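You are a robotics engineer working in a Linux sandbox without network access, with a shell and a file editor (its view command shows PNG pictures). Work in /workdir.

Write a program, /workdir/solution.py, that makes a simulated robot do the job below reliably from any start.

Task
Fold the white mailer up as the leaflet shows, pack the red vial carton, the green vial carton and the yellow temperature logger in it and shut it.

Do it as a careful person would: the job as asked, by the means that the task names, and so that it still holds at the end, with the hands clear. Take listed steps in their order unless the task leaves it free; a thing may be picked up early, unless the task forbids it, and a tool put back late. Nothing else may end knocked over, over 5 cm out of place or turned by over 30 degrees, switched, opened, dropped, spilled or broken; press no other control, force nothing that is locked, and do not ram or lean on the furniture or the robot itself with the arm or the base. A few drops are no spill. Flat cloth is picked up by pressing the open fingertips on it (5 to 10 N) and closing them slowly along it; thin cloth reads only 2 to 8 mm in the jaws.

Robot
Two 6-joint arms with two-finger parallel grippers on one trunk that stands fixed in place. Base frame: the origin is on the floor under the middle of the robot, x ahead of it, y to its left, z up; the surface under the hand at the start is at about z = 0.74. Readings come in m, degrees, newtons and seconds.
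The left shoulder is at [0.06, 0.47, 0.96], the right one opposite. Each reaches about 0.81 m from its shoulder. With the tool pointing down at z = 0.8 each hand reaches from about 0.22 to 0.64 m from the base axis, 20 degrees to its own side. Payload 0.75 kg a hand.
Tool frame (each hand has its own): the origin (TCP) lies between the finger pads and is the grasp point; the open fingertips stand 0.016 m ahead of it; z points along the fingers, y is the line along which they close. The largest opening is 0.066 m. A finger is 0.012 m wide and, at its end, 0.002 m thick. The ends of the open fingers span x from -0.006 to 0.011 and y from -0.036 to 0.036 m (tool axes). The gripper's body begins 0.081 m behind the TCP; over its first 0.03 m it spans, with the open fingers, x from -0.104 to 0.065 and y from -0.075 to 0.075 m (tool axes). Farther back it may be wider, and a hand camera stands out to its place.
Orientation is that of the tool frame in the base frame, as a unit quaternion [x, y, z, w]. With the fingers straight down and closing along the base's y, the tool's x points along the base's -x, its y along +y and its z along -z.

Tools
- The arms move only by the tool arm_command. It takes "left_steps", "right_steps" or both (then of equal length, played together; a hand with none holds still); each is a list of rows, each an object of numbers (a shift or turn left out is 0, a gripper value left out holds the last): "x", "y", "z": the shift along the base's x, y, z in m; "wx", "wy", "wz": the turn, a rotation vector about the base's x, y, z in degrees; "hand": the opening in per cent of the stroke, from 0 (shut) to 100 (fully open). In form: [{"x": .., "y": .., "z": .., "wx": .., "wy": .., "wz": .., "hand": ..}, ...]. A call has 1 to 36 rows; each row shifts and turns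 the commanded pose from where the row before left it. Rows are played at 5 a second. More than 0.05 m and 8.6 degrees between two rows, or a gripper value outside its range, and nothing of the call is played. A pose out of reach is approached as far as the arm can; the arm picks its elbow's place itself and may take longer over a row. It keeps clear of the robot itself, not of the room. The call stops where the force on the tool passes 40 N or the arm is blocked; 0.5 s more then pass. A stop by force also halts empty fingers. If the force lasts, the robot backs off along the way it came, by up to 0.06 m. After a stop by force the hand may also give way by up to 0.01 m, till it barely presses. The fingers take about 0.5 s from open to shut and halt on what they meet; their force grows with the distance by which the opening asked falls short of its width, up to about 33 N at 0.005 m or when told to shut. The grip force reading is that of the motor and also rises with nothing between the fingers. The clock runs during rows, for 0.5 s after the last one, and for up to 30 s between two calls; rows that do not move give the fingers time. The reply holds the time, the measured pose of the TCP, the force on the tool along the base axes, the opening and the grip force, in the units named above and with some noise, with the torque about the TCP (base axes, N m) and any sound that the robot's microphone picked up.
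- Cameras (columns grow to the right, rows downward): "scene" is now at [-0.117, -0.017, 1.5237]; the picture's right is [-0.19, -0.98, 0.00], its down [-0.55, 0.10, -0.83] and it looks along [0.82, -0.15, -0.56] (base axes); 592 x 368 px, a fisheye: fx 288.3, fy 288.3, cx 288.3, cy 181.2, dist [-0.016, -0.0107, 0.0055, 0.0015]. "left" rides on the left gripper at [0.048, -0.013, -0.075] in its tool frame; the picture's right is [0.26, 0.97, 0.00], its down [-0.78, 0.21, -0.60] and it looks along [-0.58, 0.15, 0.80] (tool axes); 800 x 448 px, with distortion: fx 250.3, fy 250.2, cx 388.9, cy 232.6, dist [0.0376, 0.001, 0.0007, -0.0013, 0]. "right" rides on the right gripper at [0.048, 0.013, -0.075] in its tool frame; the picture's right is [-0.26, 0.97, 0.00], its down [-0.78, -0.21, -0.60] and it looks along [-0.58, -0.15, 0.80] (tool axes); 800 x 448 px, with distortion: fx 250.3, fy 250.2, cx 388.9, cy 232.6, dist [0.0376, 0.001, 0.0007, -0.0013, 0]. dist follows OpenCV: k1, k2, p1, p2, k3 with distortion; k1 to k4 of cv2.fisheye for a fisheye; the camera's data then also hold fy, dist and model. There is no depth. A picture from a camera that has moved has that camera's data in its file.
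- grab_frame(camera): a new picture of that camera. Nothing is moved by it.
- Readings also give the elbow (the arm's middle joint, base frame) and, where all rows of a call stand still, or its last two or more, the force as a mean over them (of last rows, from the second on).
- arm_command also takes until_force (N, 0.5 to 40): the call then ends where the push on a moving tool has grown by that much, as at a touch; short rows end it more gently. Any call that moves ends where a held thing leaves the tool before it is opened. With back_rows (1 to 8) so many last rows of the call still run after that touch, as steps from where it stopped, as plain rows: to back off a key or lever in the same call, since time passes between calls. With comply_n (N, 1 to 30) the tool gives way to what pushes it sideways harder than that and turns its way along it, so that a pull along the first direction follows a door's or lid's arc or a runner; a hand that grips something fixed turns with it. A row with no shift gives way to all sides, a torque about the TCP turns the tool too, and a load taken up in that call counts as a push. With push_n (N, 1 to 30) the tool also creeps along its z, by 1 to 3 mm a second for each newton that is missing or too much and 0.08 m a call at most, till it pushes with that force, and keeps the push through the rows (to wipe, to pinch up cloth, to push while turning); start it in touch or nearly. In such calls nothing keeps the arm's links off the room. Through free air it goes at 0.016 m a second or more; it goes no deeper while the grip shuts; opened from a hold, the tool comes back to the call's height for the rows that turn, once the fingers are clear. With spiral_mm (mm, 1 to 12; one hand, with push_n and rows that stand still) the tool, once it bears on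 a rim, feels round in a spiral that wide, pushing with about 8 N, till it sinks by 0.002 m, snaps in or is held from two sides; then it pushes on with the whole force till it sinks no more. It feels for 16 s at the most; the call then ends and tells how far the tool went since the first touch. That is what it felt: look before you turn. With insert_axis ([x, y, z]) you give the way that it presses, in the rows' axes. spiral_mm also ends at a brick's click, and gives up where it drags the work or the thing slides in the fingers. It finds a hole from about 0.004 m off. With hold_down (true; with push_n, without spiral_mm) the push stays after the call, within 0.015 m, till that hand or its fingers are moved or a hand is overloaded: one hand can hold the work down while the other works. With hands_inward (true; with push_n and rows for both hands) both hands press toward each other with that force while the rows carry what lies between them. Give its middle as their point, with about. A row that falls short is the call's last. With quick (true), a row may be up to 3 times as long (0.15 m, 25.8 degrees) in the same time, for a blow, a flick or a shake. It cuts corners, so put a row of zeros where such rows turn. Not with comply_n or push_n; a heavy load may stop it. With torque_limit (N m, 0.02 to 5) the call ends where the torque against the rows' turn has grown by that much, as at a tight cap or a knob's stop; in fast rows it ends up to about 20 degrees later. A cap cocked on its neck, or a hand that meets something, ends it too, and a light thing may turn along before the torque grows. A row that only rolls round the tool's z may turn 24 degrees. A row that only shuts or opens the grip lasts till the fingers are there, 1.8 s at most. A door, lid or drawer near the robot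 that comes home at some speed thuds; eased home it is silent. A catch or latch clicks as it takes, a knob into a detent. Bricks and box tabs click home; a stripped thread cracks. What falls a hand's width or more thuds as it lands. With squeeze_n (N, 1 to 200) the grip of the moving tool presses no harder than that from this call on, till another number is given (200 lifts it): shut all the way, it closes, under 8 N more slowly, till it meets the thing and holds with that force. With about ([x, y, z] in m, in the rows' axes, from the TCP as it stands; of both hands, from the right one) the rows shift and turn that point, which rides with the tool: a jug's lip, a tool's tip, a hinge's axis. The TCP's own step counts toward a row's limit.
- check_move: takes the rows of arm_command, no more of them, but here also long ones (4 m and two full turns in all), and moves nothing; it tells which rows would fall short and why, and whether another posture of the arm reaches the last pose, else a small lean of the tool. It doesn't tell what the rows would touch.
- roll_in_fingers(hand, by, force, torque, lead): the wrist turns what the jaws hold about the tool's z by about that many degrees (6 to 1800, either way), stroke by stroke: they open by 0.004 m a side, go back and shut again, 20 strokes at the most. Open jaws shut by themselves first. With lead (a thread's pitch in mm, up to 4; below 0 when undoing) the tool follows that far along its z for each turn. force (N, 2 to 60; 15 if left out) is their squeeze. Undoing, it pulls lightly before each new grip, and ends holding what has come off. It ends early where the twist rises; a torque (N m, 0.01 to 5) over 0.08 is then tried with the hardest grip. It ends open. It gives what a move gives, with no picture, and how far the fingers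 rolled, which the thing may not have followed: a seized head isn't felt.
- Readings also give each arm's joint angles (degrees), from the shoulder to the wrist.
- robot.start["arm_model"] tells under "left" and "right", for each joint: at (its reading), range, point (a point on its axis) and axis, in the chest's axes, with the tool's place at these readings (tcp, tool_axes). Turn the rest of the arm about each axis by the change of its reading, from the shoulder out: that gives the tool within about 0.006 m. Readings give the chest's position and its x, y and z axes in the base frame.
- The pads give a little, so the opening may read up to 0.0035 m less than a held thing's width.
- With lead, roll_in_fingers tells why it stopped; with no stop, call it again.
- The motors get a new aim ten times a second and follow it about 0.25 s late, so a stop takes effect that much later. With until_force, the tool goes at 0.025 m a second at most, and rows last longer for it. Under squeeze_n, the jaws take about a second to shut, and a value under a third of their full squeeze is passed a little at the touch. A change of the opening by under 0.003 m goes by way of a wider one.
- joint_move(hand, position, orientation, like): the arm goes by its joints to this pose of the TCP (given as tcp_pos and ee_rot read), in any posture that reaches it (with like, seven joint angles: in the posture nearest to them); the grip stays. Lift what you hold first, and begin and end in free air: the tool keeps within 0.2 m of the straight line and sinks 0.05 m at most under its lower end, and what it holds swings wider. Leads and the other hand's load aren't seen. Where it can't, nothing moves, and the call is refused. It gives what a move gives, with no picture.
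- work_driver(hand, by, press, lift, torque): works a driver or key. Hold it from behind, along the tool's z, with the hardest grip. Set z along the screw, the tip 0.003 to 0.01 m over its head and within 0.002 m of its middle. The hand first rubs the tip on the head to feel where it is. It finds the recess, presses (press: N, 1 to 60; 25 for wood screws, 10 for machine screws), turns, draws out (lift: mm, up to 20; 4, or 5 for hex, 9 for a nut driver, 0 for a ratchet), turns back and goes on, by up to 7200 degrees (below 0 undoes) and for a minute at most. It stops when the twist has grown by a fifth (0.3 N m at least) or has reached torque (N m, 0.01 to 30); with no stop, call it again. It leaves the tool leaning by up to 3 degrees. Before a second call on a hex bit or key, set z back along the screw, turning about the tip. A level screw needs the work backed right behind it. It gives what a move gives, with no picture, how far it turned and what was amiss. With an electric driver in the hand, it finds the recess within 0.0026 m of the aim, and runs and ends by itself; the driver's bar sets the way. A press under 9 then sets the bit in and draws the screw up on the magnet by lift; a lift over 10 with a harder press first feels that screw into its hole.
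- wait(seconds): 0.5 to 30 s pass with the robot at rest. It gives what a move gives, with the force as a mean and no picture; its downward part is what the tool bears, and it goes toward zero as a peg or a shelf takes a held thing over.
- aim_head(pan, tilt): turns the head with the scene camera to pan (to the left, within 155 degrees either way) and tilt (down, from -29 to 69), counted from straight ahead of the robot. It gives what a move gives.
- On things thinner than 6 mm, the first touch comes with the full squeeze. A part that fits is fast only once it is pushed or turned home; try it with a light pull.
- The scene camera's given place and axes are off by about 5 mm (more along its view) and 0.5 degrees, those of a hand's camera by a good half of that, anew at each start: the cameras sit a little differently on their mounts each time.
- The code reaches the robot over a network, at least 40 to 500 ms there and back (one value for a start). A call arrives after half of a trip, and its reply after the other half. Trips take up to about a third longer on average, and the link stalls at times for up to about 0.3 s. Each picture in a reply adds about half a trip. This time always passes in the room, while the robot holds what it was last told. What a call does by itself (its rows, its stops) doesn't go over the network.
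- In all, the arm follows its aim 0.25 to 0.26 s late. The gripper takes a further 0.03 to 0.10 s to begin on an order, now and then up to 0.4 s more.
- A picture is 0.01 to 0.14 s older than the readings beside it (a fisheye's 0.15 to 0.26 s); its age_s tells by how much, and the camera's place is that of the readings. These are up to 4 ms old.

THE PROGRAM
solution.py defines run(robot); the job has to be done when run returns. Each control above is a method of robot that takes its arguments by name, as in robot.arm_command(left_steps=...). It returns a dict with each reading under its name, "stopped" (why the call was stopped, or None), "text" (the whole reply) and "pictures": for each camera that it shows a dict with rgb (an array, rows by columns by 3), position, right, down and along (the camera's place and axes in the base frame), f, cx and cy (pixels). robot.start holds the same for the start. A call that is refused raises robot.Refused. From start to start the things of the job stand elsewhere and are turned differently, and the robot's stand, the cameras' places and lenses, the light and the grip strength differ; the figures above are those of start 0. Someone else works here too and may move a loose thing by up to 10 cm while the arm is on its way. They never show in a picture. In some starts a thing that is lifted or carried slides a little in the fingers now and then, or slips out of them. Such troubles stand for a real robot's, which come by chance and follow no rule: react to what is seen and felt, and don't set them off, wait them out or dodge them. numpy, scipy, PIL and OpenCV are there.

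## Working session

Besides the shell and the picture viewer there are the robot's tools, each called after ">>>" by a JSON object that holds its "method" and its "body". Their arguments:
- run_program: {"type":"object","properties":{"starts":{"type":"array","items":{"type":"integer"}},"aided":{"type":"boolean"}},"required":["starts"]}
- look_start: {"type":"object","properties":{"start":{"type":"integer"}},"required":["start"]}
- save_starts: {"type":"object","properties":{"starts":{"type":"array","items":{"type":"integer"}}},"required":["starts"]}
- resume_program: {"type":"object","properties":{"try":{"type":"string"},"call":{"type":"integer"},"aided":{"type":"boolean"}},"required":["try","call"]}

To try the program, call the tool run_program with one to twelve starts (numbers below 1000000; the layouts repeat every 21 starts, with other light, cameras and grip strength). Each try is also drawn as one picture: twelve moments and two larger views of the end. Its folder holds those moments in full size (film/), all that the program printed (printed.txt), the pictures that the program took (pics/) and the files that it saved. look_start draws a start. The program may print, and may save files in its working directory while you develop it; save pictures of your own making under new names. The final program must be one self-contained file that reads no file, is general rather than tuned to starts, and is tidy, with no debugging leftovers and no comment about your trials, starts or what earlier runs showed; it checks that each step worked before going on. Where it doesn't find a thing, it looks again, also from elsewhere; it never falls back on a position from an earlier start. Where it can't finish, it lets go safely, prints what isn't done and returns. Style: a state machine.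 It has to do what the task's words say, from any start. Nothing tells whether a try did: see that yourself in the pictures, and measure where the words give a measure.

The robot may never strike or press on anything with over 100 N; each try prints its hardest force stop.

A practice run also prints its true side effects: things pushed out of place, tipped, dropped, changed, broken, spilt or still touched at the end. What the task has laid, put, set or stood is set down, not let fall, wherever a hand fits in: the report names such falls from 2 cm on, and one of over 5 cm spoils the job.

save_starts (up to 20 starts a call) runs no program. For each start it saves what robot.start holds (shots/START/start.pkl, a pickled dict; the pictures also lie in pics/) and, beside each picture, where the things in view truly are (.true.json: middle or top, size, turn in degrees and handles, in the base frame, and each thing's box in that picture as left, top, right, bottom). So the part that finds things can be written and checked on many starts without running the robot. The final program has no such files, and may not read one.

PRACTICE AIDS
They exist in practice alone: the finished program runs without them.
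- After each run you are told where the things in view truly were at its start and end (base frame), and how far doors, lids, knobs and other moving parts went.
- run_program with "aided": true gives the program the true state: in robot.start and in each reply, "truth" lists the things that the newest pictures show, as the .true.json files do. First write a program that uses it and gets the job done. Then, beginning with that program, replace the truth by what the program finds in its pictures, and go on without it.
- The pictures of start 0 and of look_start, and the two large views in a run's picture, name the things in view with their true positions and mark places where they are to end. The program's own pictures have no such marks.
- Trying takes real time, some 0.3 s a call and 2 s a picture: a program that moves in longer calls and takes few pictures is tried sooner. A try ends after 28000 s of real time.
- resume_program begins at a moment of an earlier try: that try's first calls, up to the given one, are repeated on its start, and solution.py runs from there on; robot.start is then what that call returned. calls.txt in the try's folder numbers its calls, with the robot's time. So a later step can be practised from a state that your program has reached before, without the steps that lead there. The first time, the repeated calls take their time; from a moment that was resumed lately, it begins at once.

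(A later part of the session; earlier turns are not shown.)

View /workdir/v/a.png

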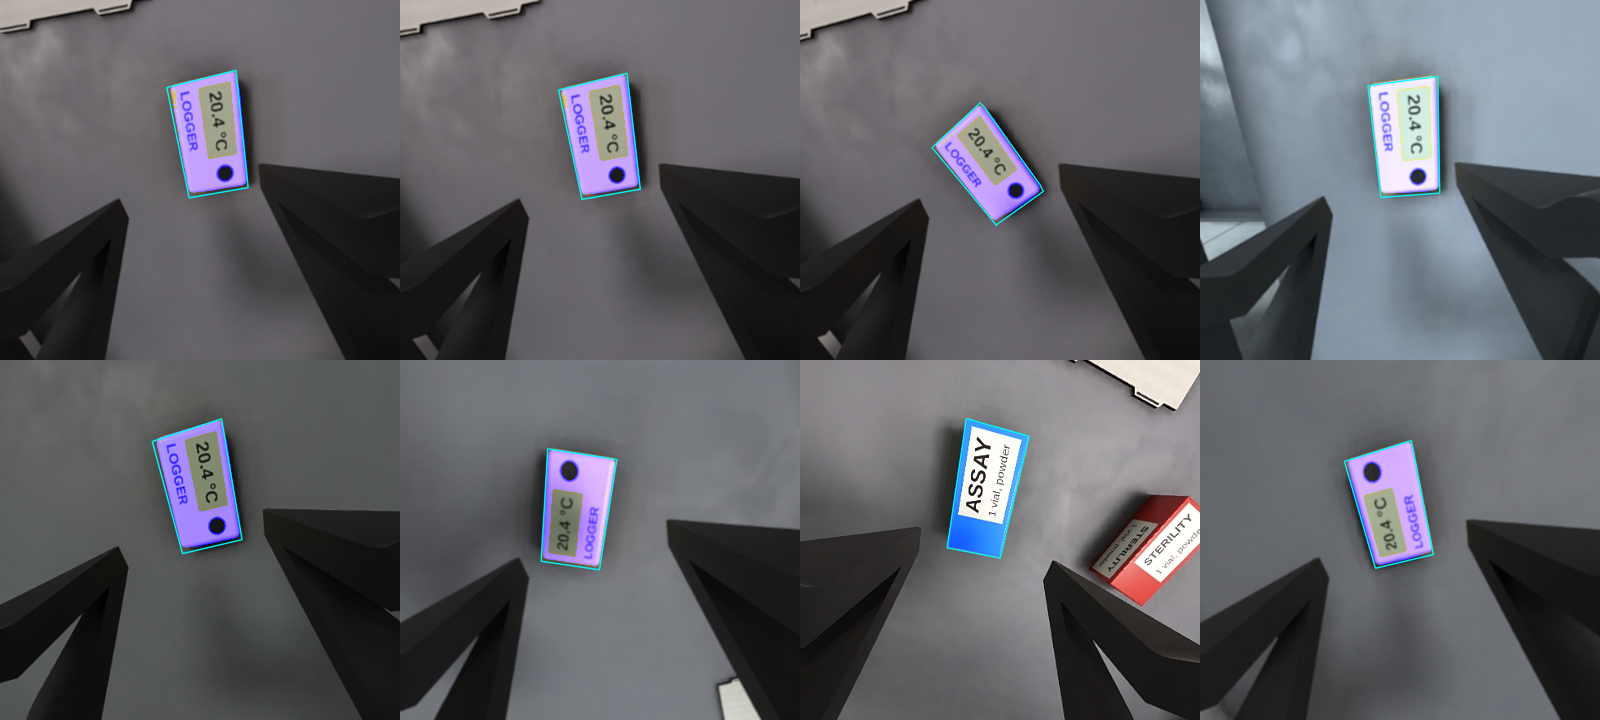

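```bash
cd /workdir && grep -A12 "#14 item" runs/083_start3/trace.txt | cut -c1-190; echo; echo S5; grep -B7 -A3 -m1 "^!! the arm was" runs/083_start5/trace.txt | cut -c1-190; echo; grep -A22 -m1 "== set sides" runs/083_start5/trace.txt | cut -c1-190
```

```text
  #14 item yello sure=True moved 6 ERR -3,9,0
93 carry/pick_up R 76,-305,30 off 1,0,1 F -2,-1,5 w55.3
94 pick_up/settle R 77,-304,29 off 1,1,-0 F -1,-0,5 w55.3
95 carry/pick_up L -45,285,184 off 0,1,1 F 0,-0,-2 w65.5 R 76,-299,5 off 1,0,0 F -5,-2,4 w55.3
96 pick_up/settle R 76,-299,4 off 1,-0,-1 F 3,-1,3 w55.3
97 pick_up/grip R 75,-299,4 off 0,-0,-1 F -2,-1,5 w35.4
<98> clear_table/carry stopped in row 9 (right hand): the held thing left the tool; the commanded pose is now the measured one
98 clear_table/carry R 69,-337,44 off 20,84,-1 F 6,-0,-0 w0.2 [yellow 342,-361,9,-73,0]
!! the arm was stopped (stopped in row 9 (right hand): the held thing left the tool; the commanded pose is now the measured one)
== back wall @98 t121
99 recover/back_off L -46,285,184 off -1,0,-1 F -0,0,-3 w65.5 R 69,-336,44 off -0,0,-0 F 3,-0,-1 w0.2
100 recover/back_off
101 back_off/grip R 68,-337,44 off -1,-0,0 F -2,-1,-0 w14.1

S5
106 carry/pick_up L -84,283,20 off -0,-1,1 F 3,-0,4 w51.9
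107 pick_up/settle L -85,284,18 off -1,-1,-1 F -7,3,3 w51.9
108 pick_up/grip L -85,284,17 off -1,-0,-2 F -6,1,2 w30.9 [red 310,261,16,-118,0]
109 clear_table/carry L -113,393,59 off -2,-11,0 F 1,-18,-9 w30.9 [red 309,372,57,-179,1]
110 carry/settle L -114,393,59 off -3,-11,0 F -2,-27,-8 w30.9
<111> clear_table/carry stopped in row 2 (left hand): the force on the tool passed its limit at 40 N (the readings are from after the stop); the commanded pose is now the measured one
111 clear_table/carry L -109,395,50 off 2,-9,9 F 1,0,-3 w30.9 [red 313,373,48,180,2]
!! the arm was stopped (stopped in row 2 (left hand): the force on the tool passed its limit at 40 N (the readings are from after the stop); the commanded pose is now the measured one)
== back wall @111 t155
112 recover/back_off
113 recover/back_off

== set sides @526 t818
527 release/leave_inside R -1,-24,4 off 0,1,-3 F 5,6,-5 w40.2
528 leave_inside/grip R -2,-24,4 off -0,1,-3 F 6,5,-5 w30.3 [white 382,-42,1,-91,0]
529 leave_inside/let_go
530 leave_inside/let_go R -2,-51,119 off -1,-1,-6 F -2,-1,-7 w30.3
531 watch/travel R 7,-290,179 off 8,-240,54 F 11,0,-5 w30.3
532 travel/grip R 6,-290,180 off -1,-0,1 F 5,0,-4 w66.3
  #43 q0.93 box 390,-44,-2 moved 3,0,-0  ERR 8,-3,-0.3 Ltop:+9 Rtop:-10 Rbe:+5
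536 travel/grip
<537> bring/travel stopped (left hand): the force on the tool passed its limit at 40 N (the readings are from after the stop); the commanded pose is now the measured one
537 bring/travel L -1,339,66 off 12,50,-123 F 2,-1,-0 w24.7
!! the left arm did not arrive (stopped (left hand): the force on the tool passed its limit at 40 N (the readings are from after the stop); the commanded pose is now the measured one)
== set sides @537 t834
538 recover/back_off L -2,339,66 off -1,0,-0 F -2,1,-1 w24.7
539 recover/back_off R 3,-290,181 off -0,-0,-0 F -5,2,-0 w66.3
540 back_off/grip L -1,339,66 off -0,-0,-0 F 1,0,1 w38.8 R 3,-290,181 off -0,-0,-0 F -4,1,-1 w66.3
541 recover/back_off L -8,365,134 off -1,1,-1 F -1,1,-8 w38.8
542 recover/back_off L -9,365,164 off -1,1,-0 F -2,-1,-8 w38.8
543 watch/travel L -8,290,189 off -1,-75,24 F 2,-2,4 w38.8
544 travel/grip L -8,289,189 off 0,-0,0 F 3,-0,3 w65.7
  #44 q0.92 box 390,-44,-2 moved 0,0,-0 lid=-49 tuck=-0 Louter=89 Lwing=5 Router=90 Rwing=1 ERR 8,-2,-0.3 Ltop:+9 Rtop:-11 Rbe:+5
548 travel/grip L -10,289,187 off -1,-0,-1 F -4,-1,3 w25.7
<549> bring/travel stopped (left hand): the force on the tool passed its limit at 40 N (the readings are from after the stop); the commanded pose is now the measured one
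```

```bash
cd /workdir && awk '/== left side/{c++} c==1||c==2' runs/083_start2/trace.txt | cut -c1-200 | tail -n +22 | head -90
```

```text
478 rub_side/settle L 0,197,8 off 0,-0,2 F -2,3,22 w65.9
479 rub_side/settle L 0,197,8 off 0,-0,2 F -3,2,22 w65.9
480 lock_side/rub_side L -4,152,89 off -4,1,-7 F 2,-1,-7 w66.0 R -2,-28,3 off -2,-2,-2 F -1,-3,25 w39.8 Louter=27 Ltop=17 Linner=17
481 lock_side/rub_side L -1,194,63 off -1,1,-4 F 10,-9,-4 w65.9 Louter=6 Ltop=5 Linner=6
  #40 q0.90 box 385,-43,-2 moved 0,1,-0 Louter=6 Ltop=7 Linner=4 ERR 6,-0,-0.6 Rtop:-20 Rinner:-5
484 lift_side/travel L -2,243,164 off -1,51,96 F 9,-4,-5 w65.9
485 lift_side/travel L -1,243,98 off 1,0,-66 F 2,0,4 w65.9
486 lock_side/lift_side L 0,223,35 off 0,0,-1 F -7,3,6 w65.9
487 lift_side/settle L 0,222,36 off 0,-1,-1 F -3,0,-5 w65.9
488 lock_side/lift_side L 1,96,93 off 1,2,-3 F 0,3,-3 w65.7 Louter=67 Ltop=8
489 lock_side/lift_side L 0,240,69 off 0,-0,-1 F 2,-2,3 w0.0 Louter=30
  #41 q0.77 box 385,-45,-2 moved 0,-2,0 Louter=31 Ltop=5 Linner=6 ERR 6,-2,-0.3 Rtop:-20 Rinner:-5
492 roll_side/travel L -0,241,67 off -1,-0,-3 F 3,0,2 w0.0
493 lock_side/roll_side L 0,99,79 off 0,2,-3 F -6,8,3 w0.0 Louter=84 Linner=8
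494 lock_side/roll_side L -0,77,46 off -0,0,1 F -7,8,4 w42.2 Louter=88 Ltop=97 Linner=16
<495> lock_side/roll_side stopped in row 4 (left hand): the held thing left the tool; the commanded pose is now the measured one
495 lock_side/roll_side L -2,78,27 off -2,-8,11 F 8,-11,-3 w34.6 Louter=90 Ltop=99 Linner=45
== left side @496 t723
497 recover/back_off L -2,79,28 off -0,0,1 F -5,5,1 w34.4
498 recover/back_off
499 back_off/grip L -1,78,29 off 0,-1,2 F -1,2,3 w48.5 Louter=88 Ltop=97 Linner=37
500 recover/back_off L -2,98,90 off -1,2,-8 F 9,-11,-5 w48.5 Louter=60 Ltop=62 Linner=24 Lbe=88
501 recover/back_off L -1,98,121 off -0,2,-8 F 0,-0,-7 w48.6 R -3,-27,3 off 0,-0,0 F 1,1,1 w39.8 Louter=50 Ltop=56 Linner=22
502 back_off/grip R -3,-27,4 off -1,0,0 F -5,-4,-0 w30.2
503 recover/back_off L -0,97,123 off 1,2,-5 F 2,-1,-5 w48.6 R -3,-45,68 off -0,-2,-7 F 9,9,-7 w30.2
504 recover/back_off R -3,-45,98 off -0,-2,-6 F -1,-1,-8 w30.2
505 watch/travel L -11,289,177 off -10,193,49 F 9,-2,-6 w48.6
506 travel/grip L -10,290,178 off 0,1,1 F 8,-2,-6 w65.9 R -2,-45,100 off 0,-2,-4 F 1,2,-7 w30.2
507 watch/travel R -6,-48,155 off -4,-5,51 F -1,-0,-6 w30.2
508 watch/travel R 8,-289,179 off 15,-240,24 F 8,-1,-6 w30.2
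509 travel/grip
  #42 q0.72 box 386,-44,-2 moved 1,0,0 lid=-45 tuck=1 Lfe=107 Lbe=81 Louter=28 Ltop=2 Linner=3 Lwing=8 Router=89 Rwing=3 ERR 5,-1,-0.4 Lfe:+18 Louter:-21 Ltop:-53 Linner:-20 Rtop:-20 Lbe:-8 Rinner:-5
513 travel/grip L -12,289,179 off -1,1,2 F 4,-1,-4 w65.9
514 lower/travel L -12,289,180 off -1,1,3 F 4,-1,-4 w65.9 R -2,-191,140 off -9,98,-39 F -10,-4,2 w29.8
515 lower/travel R -4,-42,162 off -2,149,22 F -6,-8,1 w29.8
516 lower/travel R 1,-39,87 off 4,3,-76 F 2,1,5 w29.8
517 stand_inside/lower R -2,-26,8 off -2,-1,-2 F -0,-1,5 w29.8
518 lower/settle R 0,-25,7 off 0,0,-3 F 7,7,-3 w29.8
519 stand_inside/grip R 0,-25,7 off 0,0,-3 F 2,2,-4 w51.2
520 stand_inside/grip L -13,290,180 off -1,1,3 F 3,-0,-4 w65.9 R 0,-24,8 off 0,1,-2 F 8,9,-4 w39.4
521 take_hold/stand_inside R -2,-27,3 off -2,-2,-2 F -0,-2,22 w39.4
  #43 q0.78 box 386,-45,-1 moved -0,-1,0  ERR 5,-2,-0.1 Lfe:+16 Louter:+20 Rtop:-20 Rinner:-5
524 travel/grip L -11,291,180 off -1,1,3 F -2,-0,-2 w0.1 R -1,-26,3 off -1,-2,-2 F -1,-2,24 w39.4
525 roll_side/travel L -4,243,67 off 6,-47,-110 F -7,4,5 w0.1
526 lock_side/roll_side L 1,99,80 off 1,2,-2 F -8,7,4 w0.1 Louter=66
<527> lock_side/roll_side stopped in row 7 (left hand): the force on the tool passed its limit at 40 N (the readings are from after the stop); the commanded pose is now the measured one
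527 lock_side/roll_side L 4,71,78 off 4,-6,33 F 6,-5,5 w41.4 R -2,-26,3 off -2,-2,-2 F -0,-1,5 w39.4 Lfe=150 Ltop=87 Linner=24 Lbe=140
!! the arm was stopped (stopped in row 7 (left hand): the force on the tool passed its limit at 40 N (the readings are from after the stop); the commanded pose is now the measured one)
```

```bash
cd /workdir; wc -l dev/*.py; cat dev/rig.py
```

```text
    37 dev/calib.py
   198 dev/debug.py
   117 dev/kin.py
   130 dev/model.py
   488 dev/moves.py
   412 dev/rig.py
   365 dev/steps.py
   334 dev/track.py
   165 dev/view.py
  2246 total


# ---------------------------------------------------------------- the arms

TIP = shift(0.0034, 0, 0.016)        # the middle of the fingertips, in the tool frame
STROKE = 0.066
PARKED = np.radians([15, 0, 95])      # the first three joints of an arm that is out of the way
# How far a joint's command has to lead it, going down and going up in angle.
LEAD = np.radians([[-0.2, -1.85, -0.65, -0.2, -0.35, -0.3], [0.2, 0.0, 0.05, 0.3, 0.3, 0.3]])
STIFFNESS = np.array([130.0, 170, 230, 15, 45, 12])      # of the joints, N m/rad
# Errors of one arm: joint offsets, the camera's turn on its mount, the shift of the hand, sag of two joints.
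ERROR_SIGMA = np.r_[np.radians([1, 1.5, 1.5, 2, 2, 2]), np.radians([0.3] * 3), [0.0015] * 3, np.radians([1.5] * 2)]


FINGER_BALLS = np.array([(3, 1, 11, 6), (2, 5, -5, 11), (1, 9, -22, 16), (-1, 13, -45, 22), (-2, 14, -66, 26)]) / 1000
PALM_BALLS = np.array([(-8, y, -94, 30) for y in (-56, -28, 0, 28, 56)] + [(48, 0, -90, 36), (-80, 0, -120, 42)]
                      + [(0, 0, z, 42) for z in (-130, -170, -210)]) / 1000
DECK = np.array([(-0.3, -0.6, 0.78), (0.165, 0.6, 0.92)])      # the robot's own base, as a box


def aim(p, along, closing):
    """Fingertip pose: at p, the fingers pointing along a direction and closing along (about) another."""
    z = unit(along)
    y = unit(np.asarray(closing, float) - z * np.dot(closing, z))
    return frame(p, np.array([cross(y, z), y, z]).T)


def pose(p, along, closing, camera=(-1, 0, 0.3), span=0.0):
    """Fingertip pose with the camera on the side nearest to a direction.

    With span (the jaws' opening), p is the end of one pad and the other lies that far along closing."""
    T = aim(p, along, closing) @ shift(0, span / 2, 0)
    return T if T[:3, 0] @ camera > 0 else T @ turn(UP, 180)


def percent(width):
    return float(np.clip(100 * width / STROKE, 0, 100))


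class Hand:
    """One arm: its readings, its command, and how its true pose differs from the read one."""

    def __init__(self, side, start):
        self.side = side
        self.sign = 1 if side == 'left' else -1
        self.chain = Chain(start['arm_model'][side], frame(start['chest position'], np.array(start['chest axes']).T))
        self.error = np.zeros(len(ERROR_SIGMA))
        self.read(start)
        self.mount = inv(self.tcp) @ View(start['pictures'][side]).reported
        self.mount_read = self.mount
        self.opening = self.width
        self.stopped()

    def read(self, reply):
        self.tcp = frame(reply[self.side + '_tcp_pos'], Rotation.from_quat(reply[self.side + '_ee_rot']).as_matrix())
        self.q = self.chain.ik(self.tcp, np.radians(np.array(reply[self.side + '_joint angles'])[JOINTS]))[0]
        self.width = reply[self.side + '_gripper_width']
        self.force = np.array(reply[self.side + '_wrist_force'])

    def offsets(self, q, error):
        _, points, axes = self.chain.links(q)
        lever = lambda j, k: cross(points[k] - points[j], (0, 0, -1)) @ axes[j]
        sag = [0, error[12] * (lever(1, 2) + 2 * lever(1, 5) - 1.2), error[13] * (3 * lever(2, 5) - 0.8), 0, 0, 0]
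        return error[:6] + sag

    def true_tcp(self, q, error=None):
        error = self.error if error is None else error
        return self.chain.fk(q + self.offsets(q, error)) @ frame(error[9:12])

    def camera(self, q, error=None):
        error = self.error if error is None else error
        turned = rotm(error[6:9])
        tip = TIP[:3, 3]
        return self.true_tcp(q, error) @ frame(tip - turned @ tip, turned) @ self.mount

    @property
    def tip(self):
        """True pose of the fingertips."""
        return self.true_tcp(self.q) @ TIP

    @property
    def aimed(self):
        """Where the fingertips were last told to be."""
        return self.true_tcp(self.goal) @ TIP

    def balls(self, q):
        """Centres and radii of balls that fill the gripper and the forearm."""
        T, joints, _ = self.chain.links(q + self.error[:6])
        finger = FINGER_BALLS + (0, self.width / 2, 0, 0)
        tool = np.vstack([finger, finger * (1, -1, 1, 1), PALM_BALLS])
        forearm = np.linspace(joints[2], joints[4], 8)
        return np.vstack([apply(T, tool[:, :3]), forearm]), np.r_[tool[:, 3], [0.04] * 8]

    def joints_for(self, tip, q):
        """Joint readings at which the fingertips truly have this pose, and by how much that falls short."""
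        q, miss = self.chain.ik(tip @ inv(TIP) @ frame(-self.error[9:12]), q + self.error[:6])
        return q - self.offsets(q - self.error[:6], self.error), miss

    def trace(self, route, q):
        """Joint readings along a route from a first guess, or None where it cannot be followed."""
        out = [self.joints_for(route[0], q)[0]]
        for a, b in zip(route[:1] + route, route):
            d, angle = gap(a, b)
            for t in np.linspace(0, 1, int(max(d / 0.025, angle / 8)) + 2)[1:]:
                q, miss = self.joints_for(blend(a, b, t), out[-1])
                if miss > 0.002:
                    return None
                out.append(q)
        return np.array(out)

    def postures(self, tip):
        """The joint readings, one set for each way the wrist can lie, that give a fingertip pose."""
        for wrist in ((0, 70, 90), (0, -50, -90), (100, 50, 0), (-100, 50, 0), (0, 70, -90), (0, -50, 90)):
            q, miss = self.joints_for(tip, np.radians(np.r_[30, 30, 100, wrist]))
            if miss < 0.002:
                other = q * (1, 1, 1, 1, -1, 1) - np.pi * np.sign(q) * (0, 0, 0, 1, 0, 1)
                return [q, self.joints_for(tip, other)[0]]
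        return []

    def posture_for(self, route):
        """The joint readings at the start of a route from which it is followed best."""
        best, least = None, np.inf
        for q in self.postures(route[0]):
            path = self.trace(route, q)
            if path is not None:
                room = np.minimum(path - self.chain.limits[:, 0], self.chain.limits[:, 1] - path).min()
                room = min(room, np.abs(path[:, 4]).min() - 0.1)      # a straight wrist cannot steer
                cost = 10 * max(0, 0.3 - room) + 0.3 * np.abs(path[0] - self.q).sum() + 0.2 * np.abs(path[:, 3]).max()
                if cost < least:
                    best, least = path[0], cost
        if best is None:
            raise Trouble(f'the {self.side} hand cannot reach its work')
        return best

    def row_to(self, goal, lead):
        """The row (tool pose and opening) that commands these joint readings, with this lead over the friction."""
        T, J = self.chain.jacobian(goal)
        load = J.T @ np.r_[self.push, cross(T[:3, :3] @ TIP[:3, 3], self.push)]
        self.goal, self.lead = goal, lead
        return {'pose': self.chain.fk(goal + lead + load / STIFFNESS)}

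    def row_along(self, goal):
        return self.row_to(goal, np.clip(self.lead + 10 * (goal - self.goal), *LEAD))

    def stopped(self):
        self.command, self.goal, self.lead, self.push = self.tcp, self.q, np.zeros(6), np.zeros(3)


def split_long_rows(rows):
    """Cuts rows (hand -> list) that are longer than the robot takes into equal parts; gives each its pose."""
    out, last = {hand: [] for hand in rows}, {hand: hand.command for hand in rows}
    for both in zip(*rows.values()):
        goals = {hand: row.get('pose', last[hand]) for hand, row in zip(rows, both)}
        parts = 1 + int(max((gap(last[hand], goals[hand]) / np.array([0.049, 8.5])).max() for hand in rows))
        for hand, row in zip(rows, both):
            out[hand] += [dict(row, pose=blend(last[hand], goals[hand], (i + 1) / parts)) for i in range(parts)]
        last = goals
    return out


def as_steps(start, rows):
    """Rows in the robot's own form: each a shift and a turn from the one before."""
    steps = []
    for before, row in zip([start] + [row['pose'] for row in rows], rows):
        change = np.r_[(row['pose'] - before)[:3, 3], np.degrees(rotv(row['pose'] @ inv(before)))]
        steps.append(dict(zip(('x', 'y', 'z', 'wx', 'wy', 'wz'), change.tolist())))
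        if 'hand' in row:
            steps[-1]['hand'] = row['hand']
    return steps


class Rig:
    """Both arms and the cameras, and what is known of the things on the table."""

    def __init__(self, robot):
        self.robot = robot
        self.reply = robot.start
        self.hands = {side: Hand(side, robot.start) for side in SIDES}
        self.left, self.right = self.hands['left'], self.hands['right']
        self.heard = ''
        self.head = np.eye(4)         # from the scene camera's reported pose to its true one
        self.box = None               # the mailer's pose
        self.angles = dict.fromkeys(CREASES, 0.0)
        self.board = None             # x of the foot of the leaflet
        self.items = [Item('yellow temperature logger', (60, 36, 18), 48, 13, 0.55),
                      Item('green vial carton', (64, 32, 32), 135, 30, 0.25),
                      Item('red vial carton', (64, 32, 32), 0, 15, 0.36)]
        self.locked = []              # the sides whose tabs are in the floor
        self.holder = None            # the hand that stands inside the mailer
        self.load = None              # the hand that carries a thing, and the way back to where that lay

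    def take(self, reply):
        self.reply = reply
        self.heard += ''.join(re.findall(r'heard: (.*)', reply['text']))
        for hand in self.hands.values():
            hand.read(reply)
        return reply

    def command(self, hand, T, q):
        """Goes to a tool pose by the joints; afterwards the commanded pose is known exactly."""
        self.take(self.robot.joint_move(hand=hand.side, position=T[:3, 3].tolist(),
                                        orientation=Rotation.from_matrix(T[:3, :3]).as_quat().tolist(),
                                        like=np.degrees(np.insert(q, 2, 0)).tolist()))
        hand.command = T

    def jump(self, hand, q, halvings=3):
        """Goes straight by the joints to these readings, in halves where the tool would swing wide."""
        path = np.array([hand.chain.fk(p)[:3, 3] for p in np.linspace(hand.q, q, 9)])
        swing = np.linalg.norm(path - np.linspace(path[0], path[-1], 9), axis=1).max()
        whole = not halvings or (swing < 0.12 and path[:, 2].min() > min(path[0, 2], path[-1, 2]) - 0.025)
        if whole:
            try:
                self.command(hand, hand.chain.fk(q), q)
            except self.robot.Refused as refusal:
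                if not halvings:
                    raise Trouble(f'the {hand.side} arm cannot go there ({refusal})')
                whole = False
        if not whole:
            middles = [hand.q + t * (q - hand.q) for t in (0.5, 0.4, 0.6, 0.3, 0.7)]
            self.jump(hand, max(middles, key=lambda p: min(abs(p[4]), 0.25)), halvings - 1)
            return self.jump(hand, q, halvings - 1)
        if self.reply['stopped'] or np.abs(q - hand.q).max() > 0.5 or gap(hand.tcp, hand.command)[0] > 0.06:
            hand.stopped()
            raise Trouble(f'the {hand.side} arm did not arrive ({self.reply["stopped"]})')
        hand.goal, hand.lead, hand.push = hand.q, q - hand.q, np.zeros(3)

    def other(self, hand):
        return self.right if hand is self.left else self.left

    def obstacles(self):
        """Points on everything that stands on the table."""
        board = np.stack(np.meshgrid(self.board, np.arange(-0.36, 0.27, 0.03), np.arange(0, 0.3, 0.03)), -1).reshape(-1, 3)
        return np.vstack([apply(self.box @ folded(name, self.angles), GRIDS[name]) for name in PANELS]
                         + [item.points() for item in self.items if item.pose is not None]
                         + [board + np.outer(board[:, 2], (0.2, 0, 0)) + TABLE * UP])

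    def way_to(self, hand, goal):
        """Joint readings to pass on a way to a goal that keeps clear of everything."""
        things, (others, sizes) = cKDTree(self.obstacles()), self.other(hand).balls(self.other(hand).q)

        def clearance(q):
            centres, radii = hand.balls(q)
            deck = np.linalg.norm(centres - np.clip(centres, *DECK), axis=1) + 0.015
            arm = (np.linalg.norm(centres[:, None] - others, axis=2) - sizes).min(1)
            return (np.min([things.query(centres)[0], centres[:, 2] - TABLE, deck, arm], 0) - radii).min()

        ends = [(q, hand.chain.fk(q), clearance(q)) for q in (hand.q, goal)]

        def free(a, b):
            for q in np.linspace(a, b, int(np.abs(b - a).max() / 0.04) + 3)[1:]:
                wanted = min([0.035] + [room - 0.002 + 0.06 * np.abs(q - end).max() for end, _, room in ends])
                if clearance(q) < wanted:
                    return False
            return True

        if free(hand.q, goal):
            return [goal]
        random = np.random.default_rng(0)
        sides = []
        for q, T, _ in ends:
            moved = [shift(0, hand.sign * out, up) @ T @ shift(0, 0, -back)
                     for up in (0, 0.08, 0.16, 0.24) for back in (0, 0.1) for out in (0, 0.1)]
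            vias = [hand.chain.ik(pose, q)[0] for pose in moved[1:]] + [np.r_[PARKED, q[3:]]]
            vias += [np.clip(q + random.normal(0, 0.3, 6), *hand.chain.limits.T) for _ in range(15)]
            sides.append([q] + [via for via in vias if free(q, via)])
        ways = [[a, *via, b] for a in sides[0] for b in sides[1]
                for via in ([], [np.r_[PARKED, a[3:]], np.r_[PARKED, b[3:]]])]
        length = lambda way: (0.3 * len(way) + np.abs(np.diff([hand.q, *way, goal], axis=0) * (2, 2, 2, 1, 1, 1)).max(1).sum())
        for way in sorted(ways, key=length):
            if all(free(a, b) for a, b in zip(way, way[1:])):
                way = [hand.q, *way, goal]
                return [b for a, b in zip(way, way[1:]) if np.abs(a - b).max() > 1e-3]
        raise Trouble(f'the {hand.side} hand finds no free way')

    def go(self, hand, goal):
        for q in self.way_to(hand, goal):
            self.jump(hand, q)

    def park(self, hand):
        self.go(hand, np.r_[PARKED, hand.q[3:]])

    def watch(self, hand):
        """Takes a hand to where its camera overlooks the mailer from the side."""
        x, y = np.clip(self.box[:2, 3], (0.33, -0.07), (0.4, 0.07))
        place = pose((x, y + hand.sign * 0.29, 0.93), (0.05, -hand.sign * 0.92, -0.39), (1, 0, 0), UP)
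        if gap(hand.tip, place)[0] > 0.03 or gap(hand.tip, place)[1] > 8:
            self.travel(hand, [place], STROKE)

    def travel(self, hand, route, opening=None):
        """Goes through free air to the start of a route, in the posture that suits all of it."""
        q = hand.posture_for(route)
        if opening is not None and opening < hand.width - 0.002:
            self.grip({hand: opening})
        self.go(hand, q)
        if opening is not None and opening > hand.width + 0.002:
            self.grip({hand: opening})

    def play(self, rows, **options):
        """Plays rows for one or both hands."""
        rows = split_long_rows(rows)
        while count := min(36, *map(len, rows.values())):
            steps = {hand.side + '_steps': as_steps(hand.command, part[:count]) for hand, part in rows.items()}
            reply = self.take(self.robot.arm_command(**steps, **options))
            why = reply['stopped'] or ('out of reach' if 'out of reach' in reply['text'] else '')
            slipped = re.search(r'row (\d+).*held thing left', why)
            if why and (self.load or not slipped):
                for hand in self.hands.values():
                    if reply['stopped'] or f'{hand.side} hand out of reach' in reply['text']:
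                        hand.stopped()
                raise Trouble(f'the arm was stopped ({why})')
            count = int(slipped[1]) if slipped else count
            for hand, part in rows.items():
                hand.command, rows[hand] = part[count - 1]['pose'], part[count:]
            if slipped:     # card that gives way in the jaws counts as a thing that has left them
                for hand in self.hands.values():
                    self.command(hand, hand.command, hand.q)

    def move(self, paths, speed=0.12, spin=30, opening=None, push=None, settle=0, **options):
        """Takes the fingertips along paths (hand -> pose or list of poses, of equal lengths)."""
        paths = {hand: [hand.aimed] + (path if isinstance(path, list) else [path]) for hand, path in paths.items()}
        legs = len(next(iter(paths.values()))) - 1
        cost = [max(max(d / speed, a / spin) for d, a in (gap(path[i], path[i + 1]) for path in paths.values()))
                for i in range(legs)]
        clock = np.r_[0, np.cumsum(np.array(cost) + 1e-6)]
        count = int(np.ceil(clock[-1] * 5))
        goals = {hand: [] for hand in paths}
        for hand, path in paths.items():
            q = hand.goal
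            for t in np.arange(1, count + 1) * clock[-1] / count:
                i = min(np.searchsorted(clock, t) - 1, legs - 1)
                q, miss = hand.joints_for(blend(path[i], path[i + 1], (t - clock[i]) / (clock[i + 1] - clock[i])), q)
                if miss > 0.003:
                    raise Trouble(f'the {hand.side} hand cannot reach {np.round(path[i + 1][:3, 3], 3)}')
                goals[hand].append(q)
        rows = {hand: [] for hand in paths}
        for hand in paths:
            before, after = hand.push, np.array((push or {}).get(hand, (0, 0, 0)), float)
            for i, q in enumerate(goals[hand]):
                hand.push = before + (after - before) * min(1, (i + 1) / min(count, 3))
                rows[hand].append(hand.row_along(q))
        for hand, width in (opening or {}).items():
            told = before = hand.opening
            for i, row in enumerate(rows[hand]):
                now = before + (width - before) * (i + 1) / count
                if i + 1 == count or min(abs(now - told), abs(width - now)) > 0.0035:
                    row['hand'], told = percent(now), now
            hand.opening = width
        self.play(rows, **options)
        self.settle(list(paths), settle)

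    def follow(self, hand, steps):
        """One row for each (fingertip pose, push)."""
        rows = []
        for tip, push in steps:
            hand.push = np.array(push, float)
            rows.append(hand.row_along(hand.joints_for(tip, hand.goal)[0]))
        self.play({hand: rows})

    def stroke(self, hand, keys, speed=0.04, spin=30):
        """Takes one hand through (fingertip pose, opening, push) keys, all three changing together."""
        rows, last, told = [], (hand.aimed, hand.opening, hand.push), hand.opening
        for key in keys:
            d, angle = gap(last[0], key[0])
            count = max(1, round(5 * max((d + abs(key[1] - last[1]) / 2) / speed, angle / spin)))
            for t in np.arange(1, count + 1) / count:
                q, miss = hand.joints_for(blend(last[0], key[0], t), hand.goal)
                if miss > 0.003:
                    raise Trouble(f'the {hand.side} hand cannot reach {np.round(key[0][:3, 3], 3)}')
                hand.push = (1 - t) * np.array(last[2], float) + t * np.array(key[2], float)
                rows.append(hand.row_along(q))
                width = (1 - t) * last[1] + t * key[1]
                if abs(width - told) > 0.0032 or (width == 0 < told):
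                    rows[-1]['hand'], told = percent(width), width
            last = key
        hand.opening = told
        self.play({hand: rows})

    def settle(self, hands, tries=2, within=0.001):
        """Corrects for what the friction has left between goal and reading."""
        for _ in range(tries):
            rows = {}
            for hand in hands:
                off = gap(hand.tip, hand.aimed)
                if off[0] > within or off[1] > 1.0:
                    e = hand.goal - hand.q
                    edge = np.where(e > 0, np.maximum(LEAD[1], hand.lead), np.minimum(LEAD[0], hand.lead))
                    near = np.abs(edge - hand.lead) < np.radians(0.25)
                    lead = np.where(near, hand.lead + e, edge)
                    lead = np.where(np.abs(e) < np.radians(0.07), hand.lead, lead)
                    rows[hand] = [hand.row_to(hand.goal, np.clip(lead, LEAD[0] - 0.015, LEAD[1] + 0.015)), {}]
            if not rows:
                return
            self.play(rows)

    def grip(self, widths, **options):
        for hand, width in widths.items():
            hand.opening = width
        self.play({hand: [{'hand': percent(width)}, {}] for hand, width in widths.items()}, **options)

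    def look(self, hand=None):
        """A picture from a hand (with the camera's true pose) or from the head."""
        name = hand.side if hand else 'scene'
        reply = self.robot.grab_frame(camera=name)
        view = View(reply['pictures'][name])
        view.hand = hand
        if hand:
            view.q = hand.chain.ik(view.reported @ inv(hand.mount_read), hand.q)[0]
            view.pose = hand.camera(view.q)
            view.opening = hand.width
        else:
            view.pose = self.head @ view.reported
        return view
```

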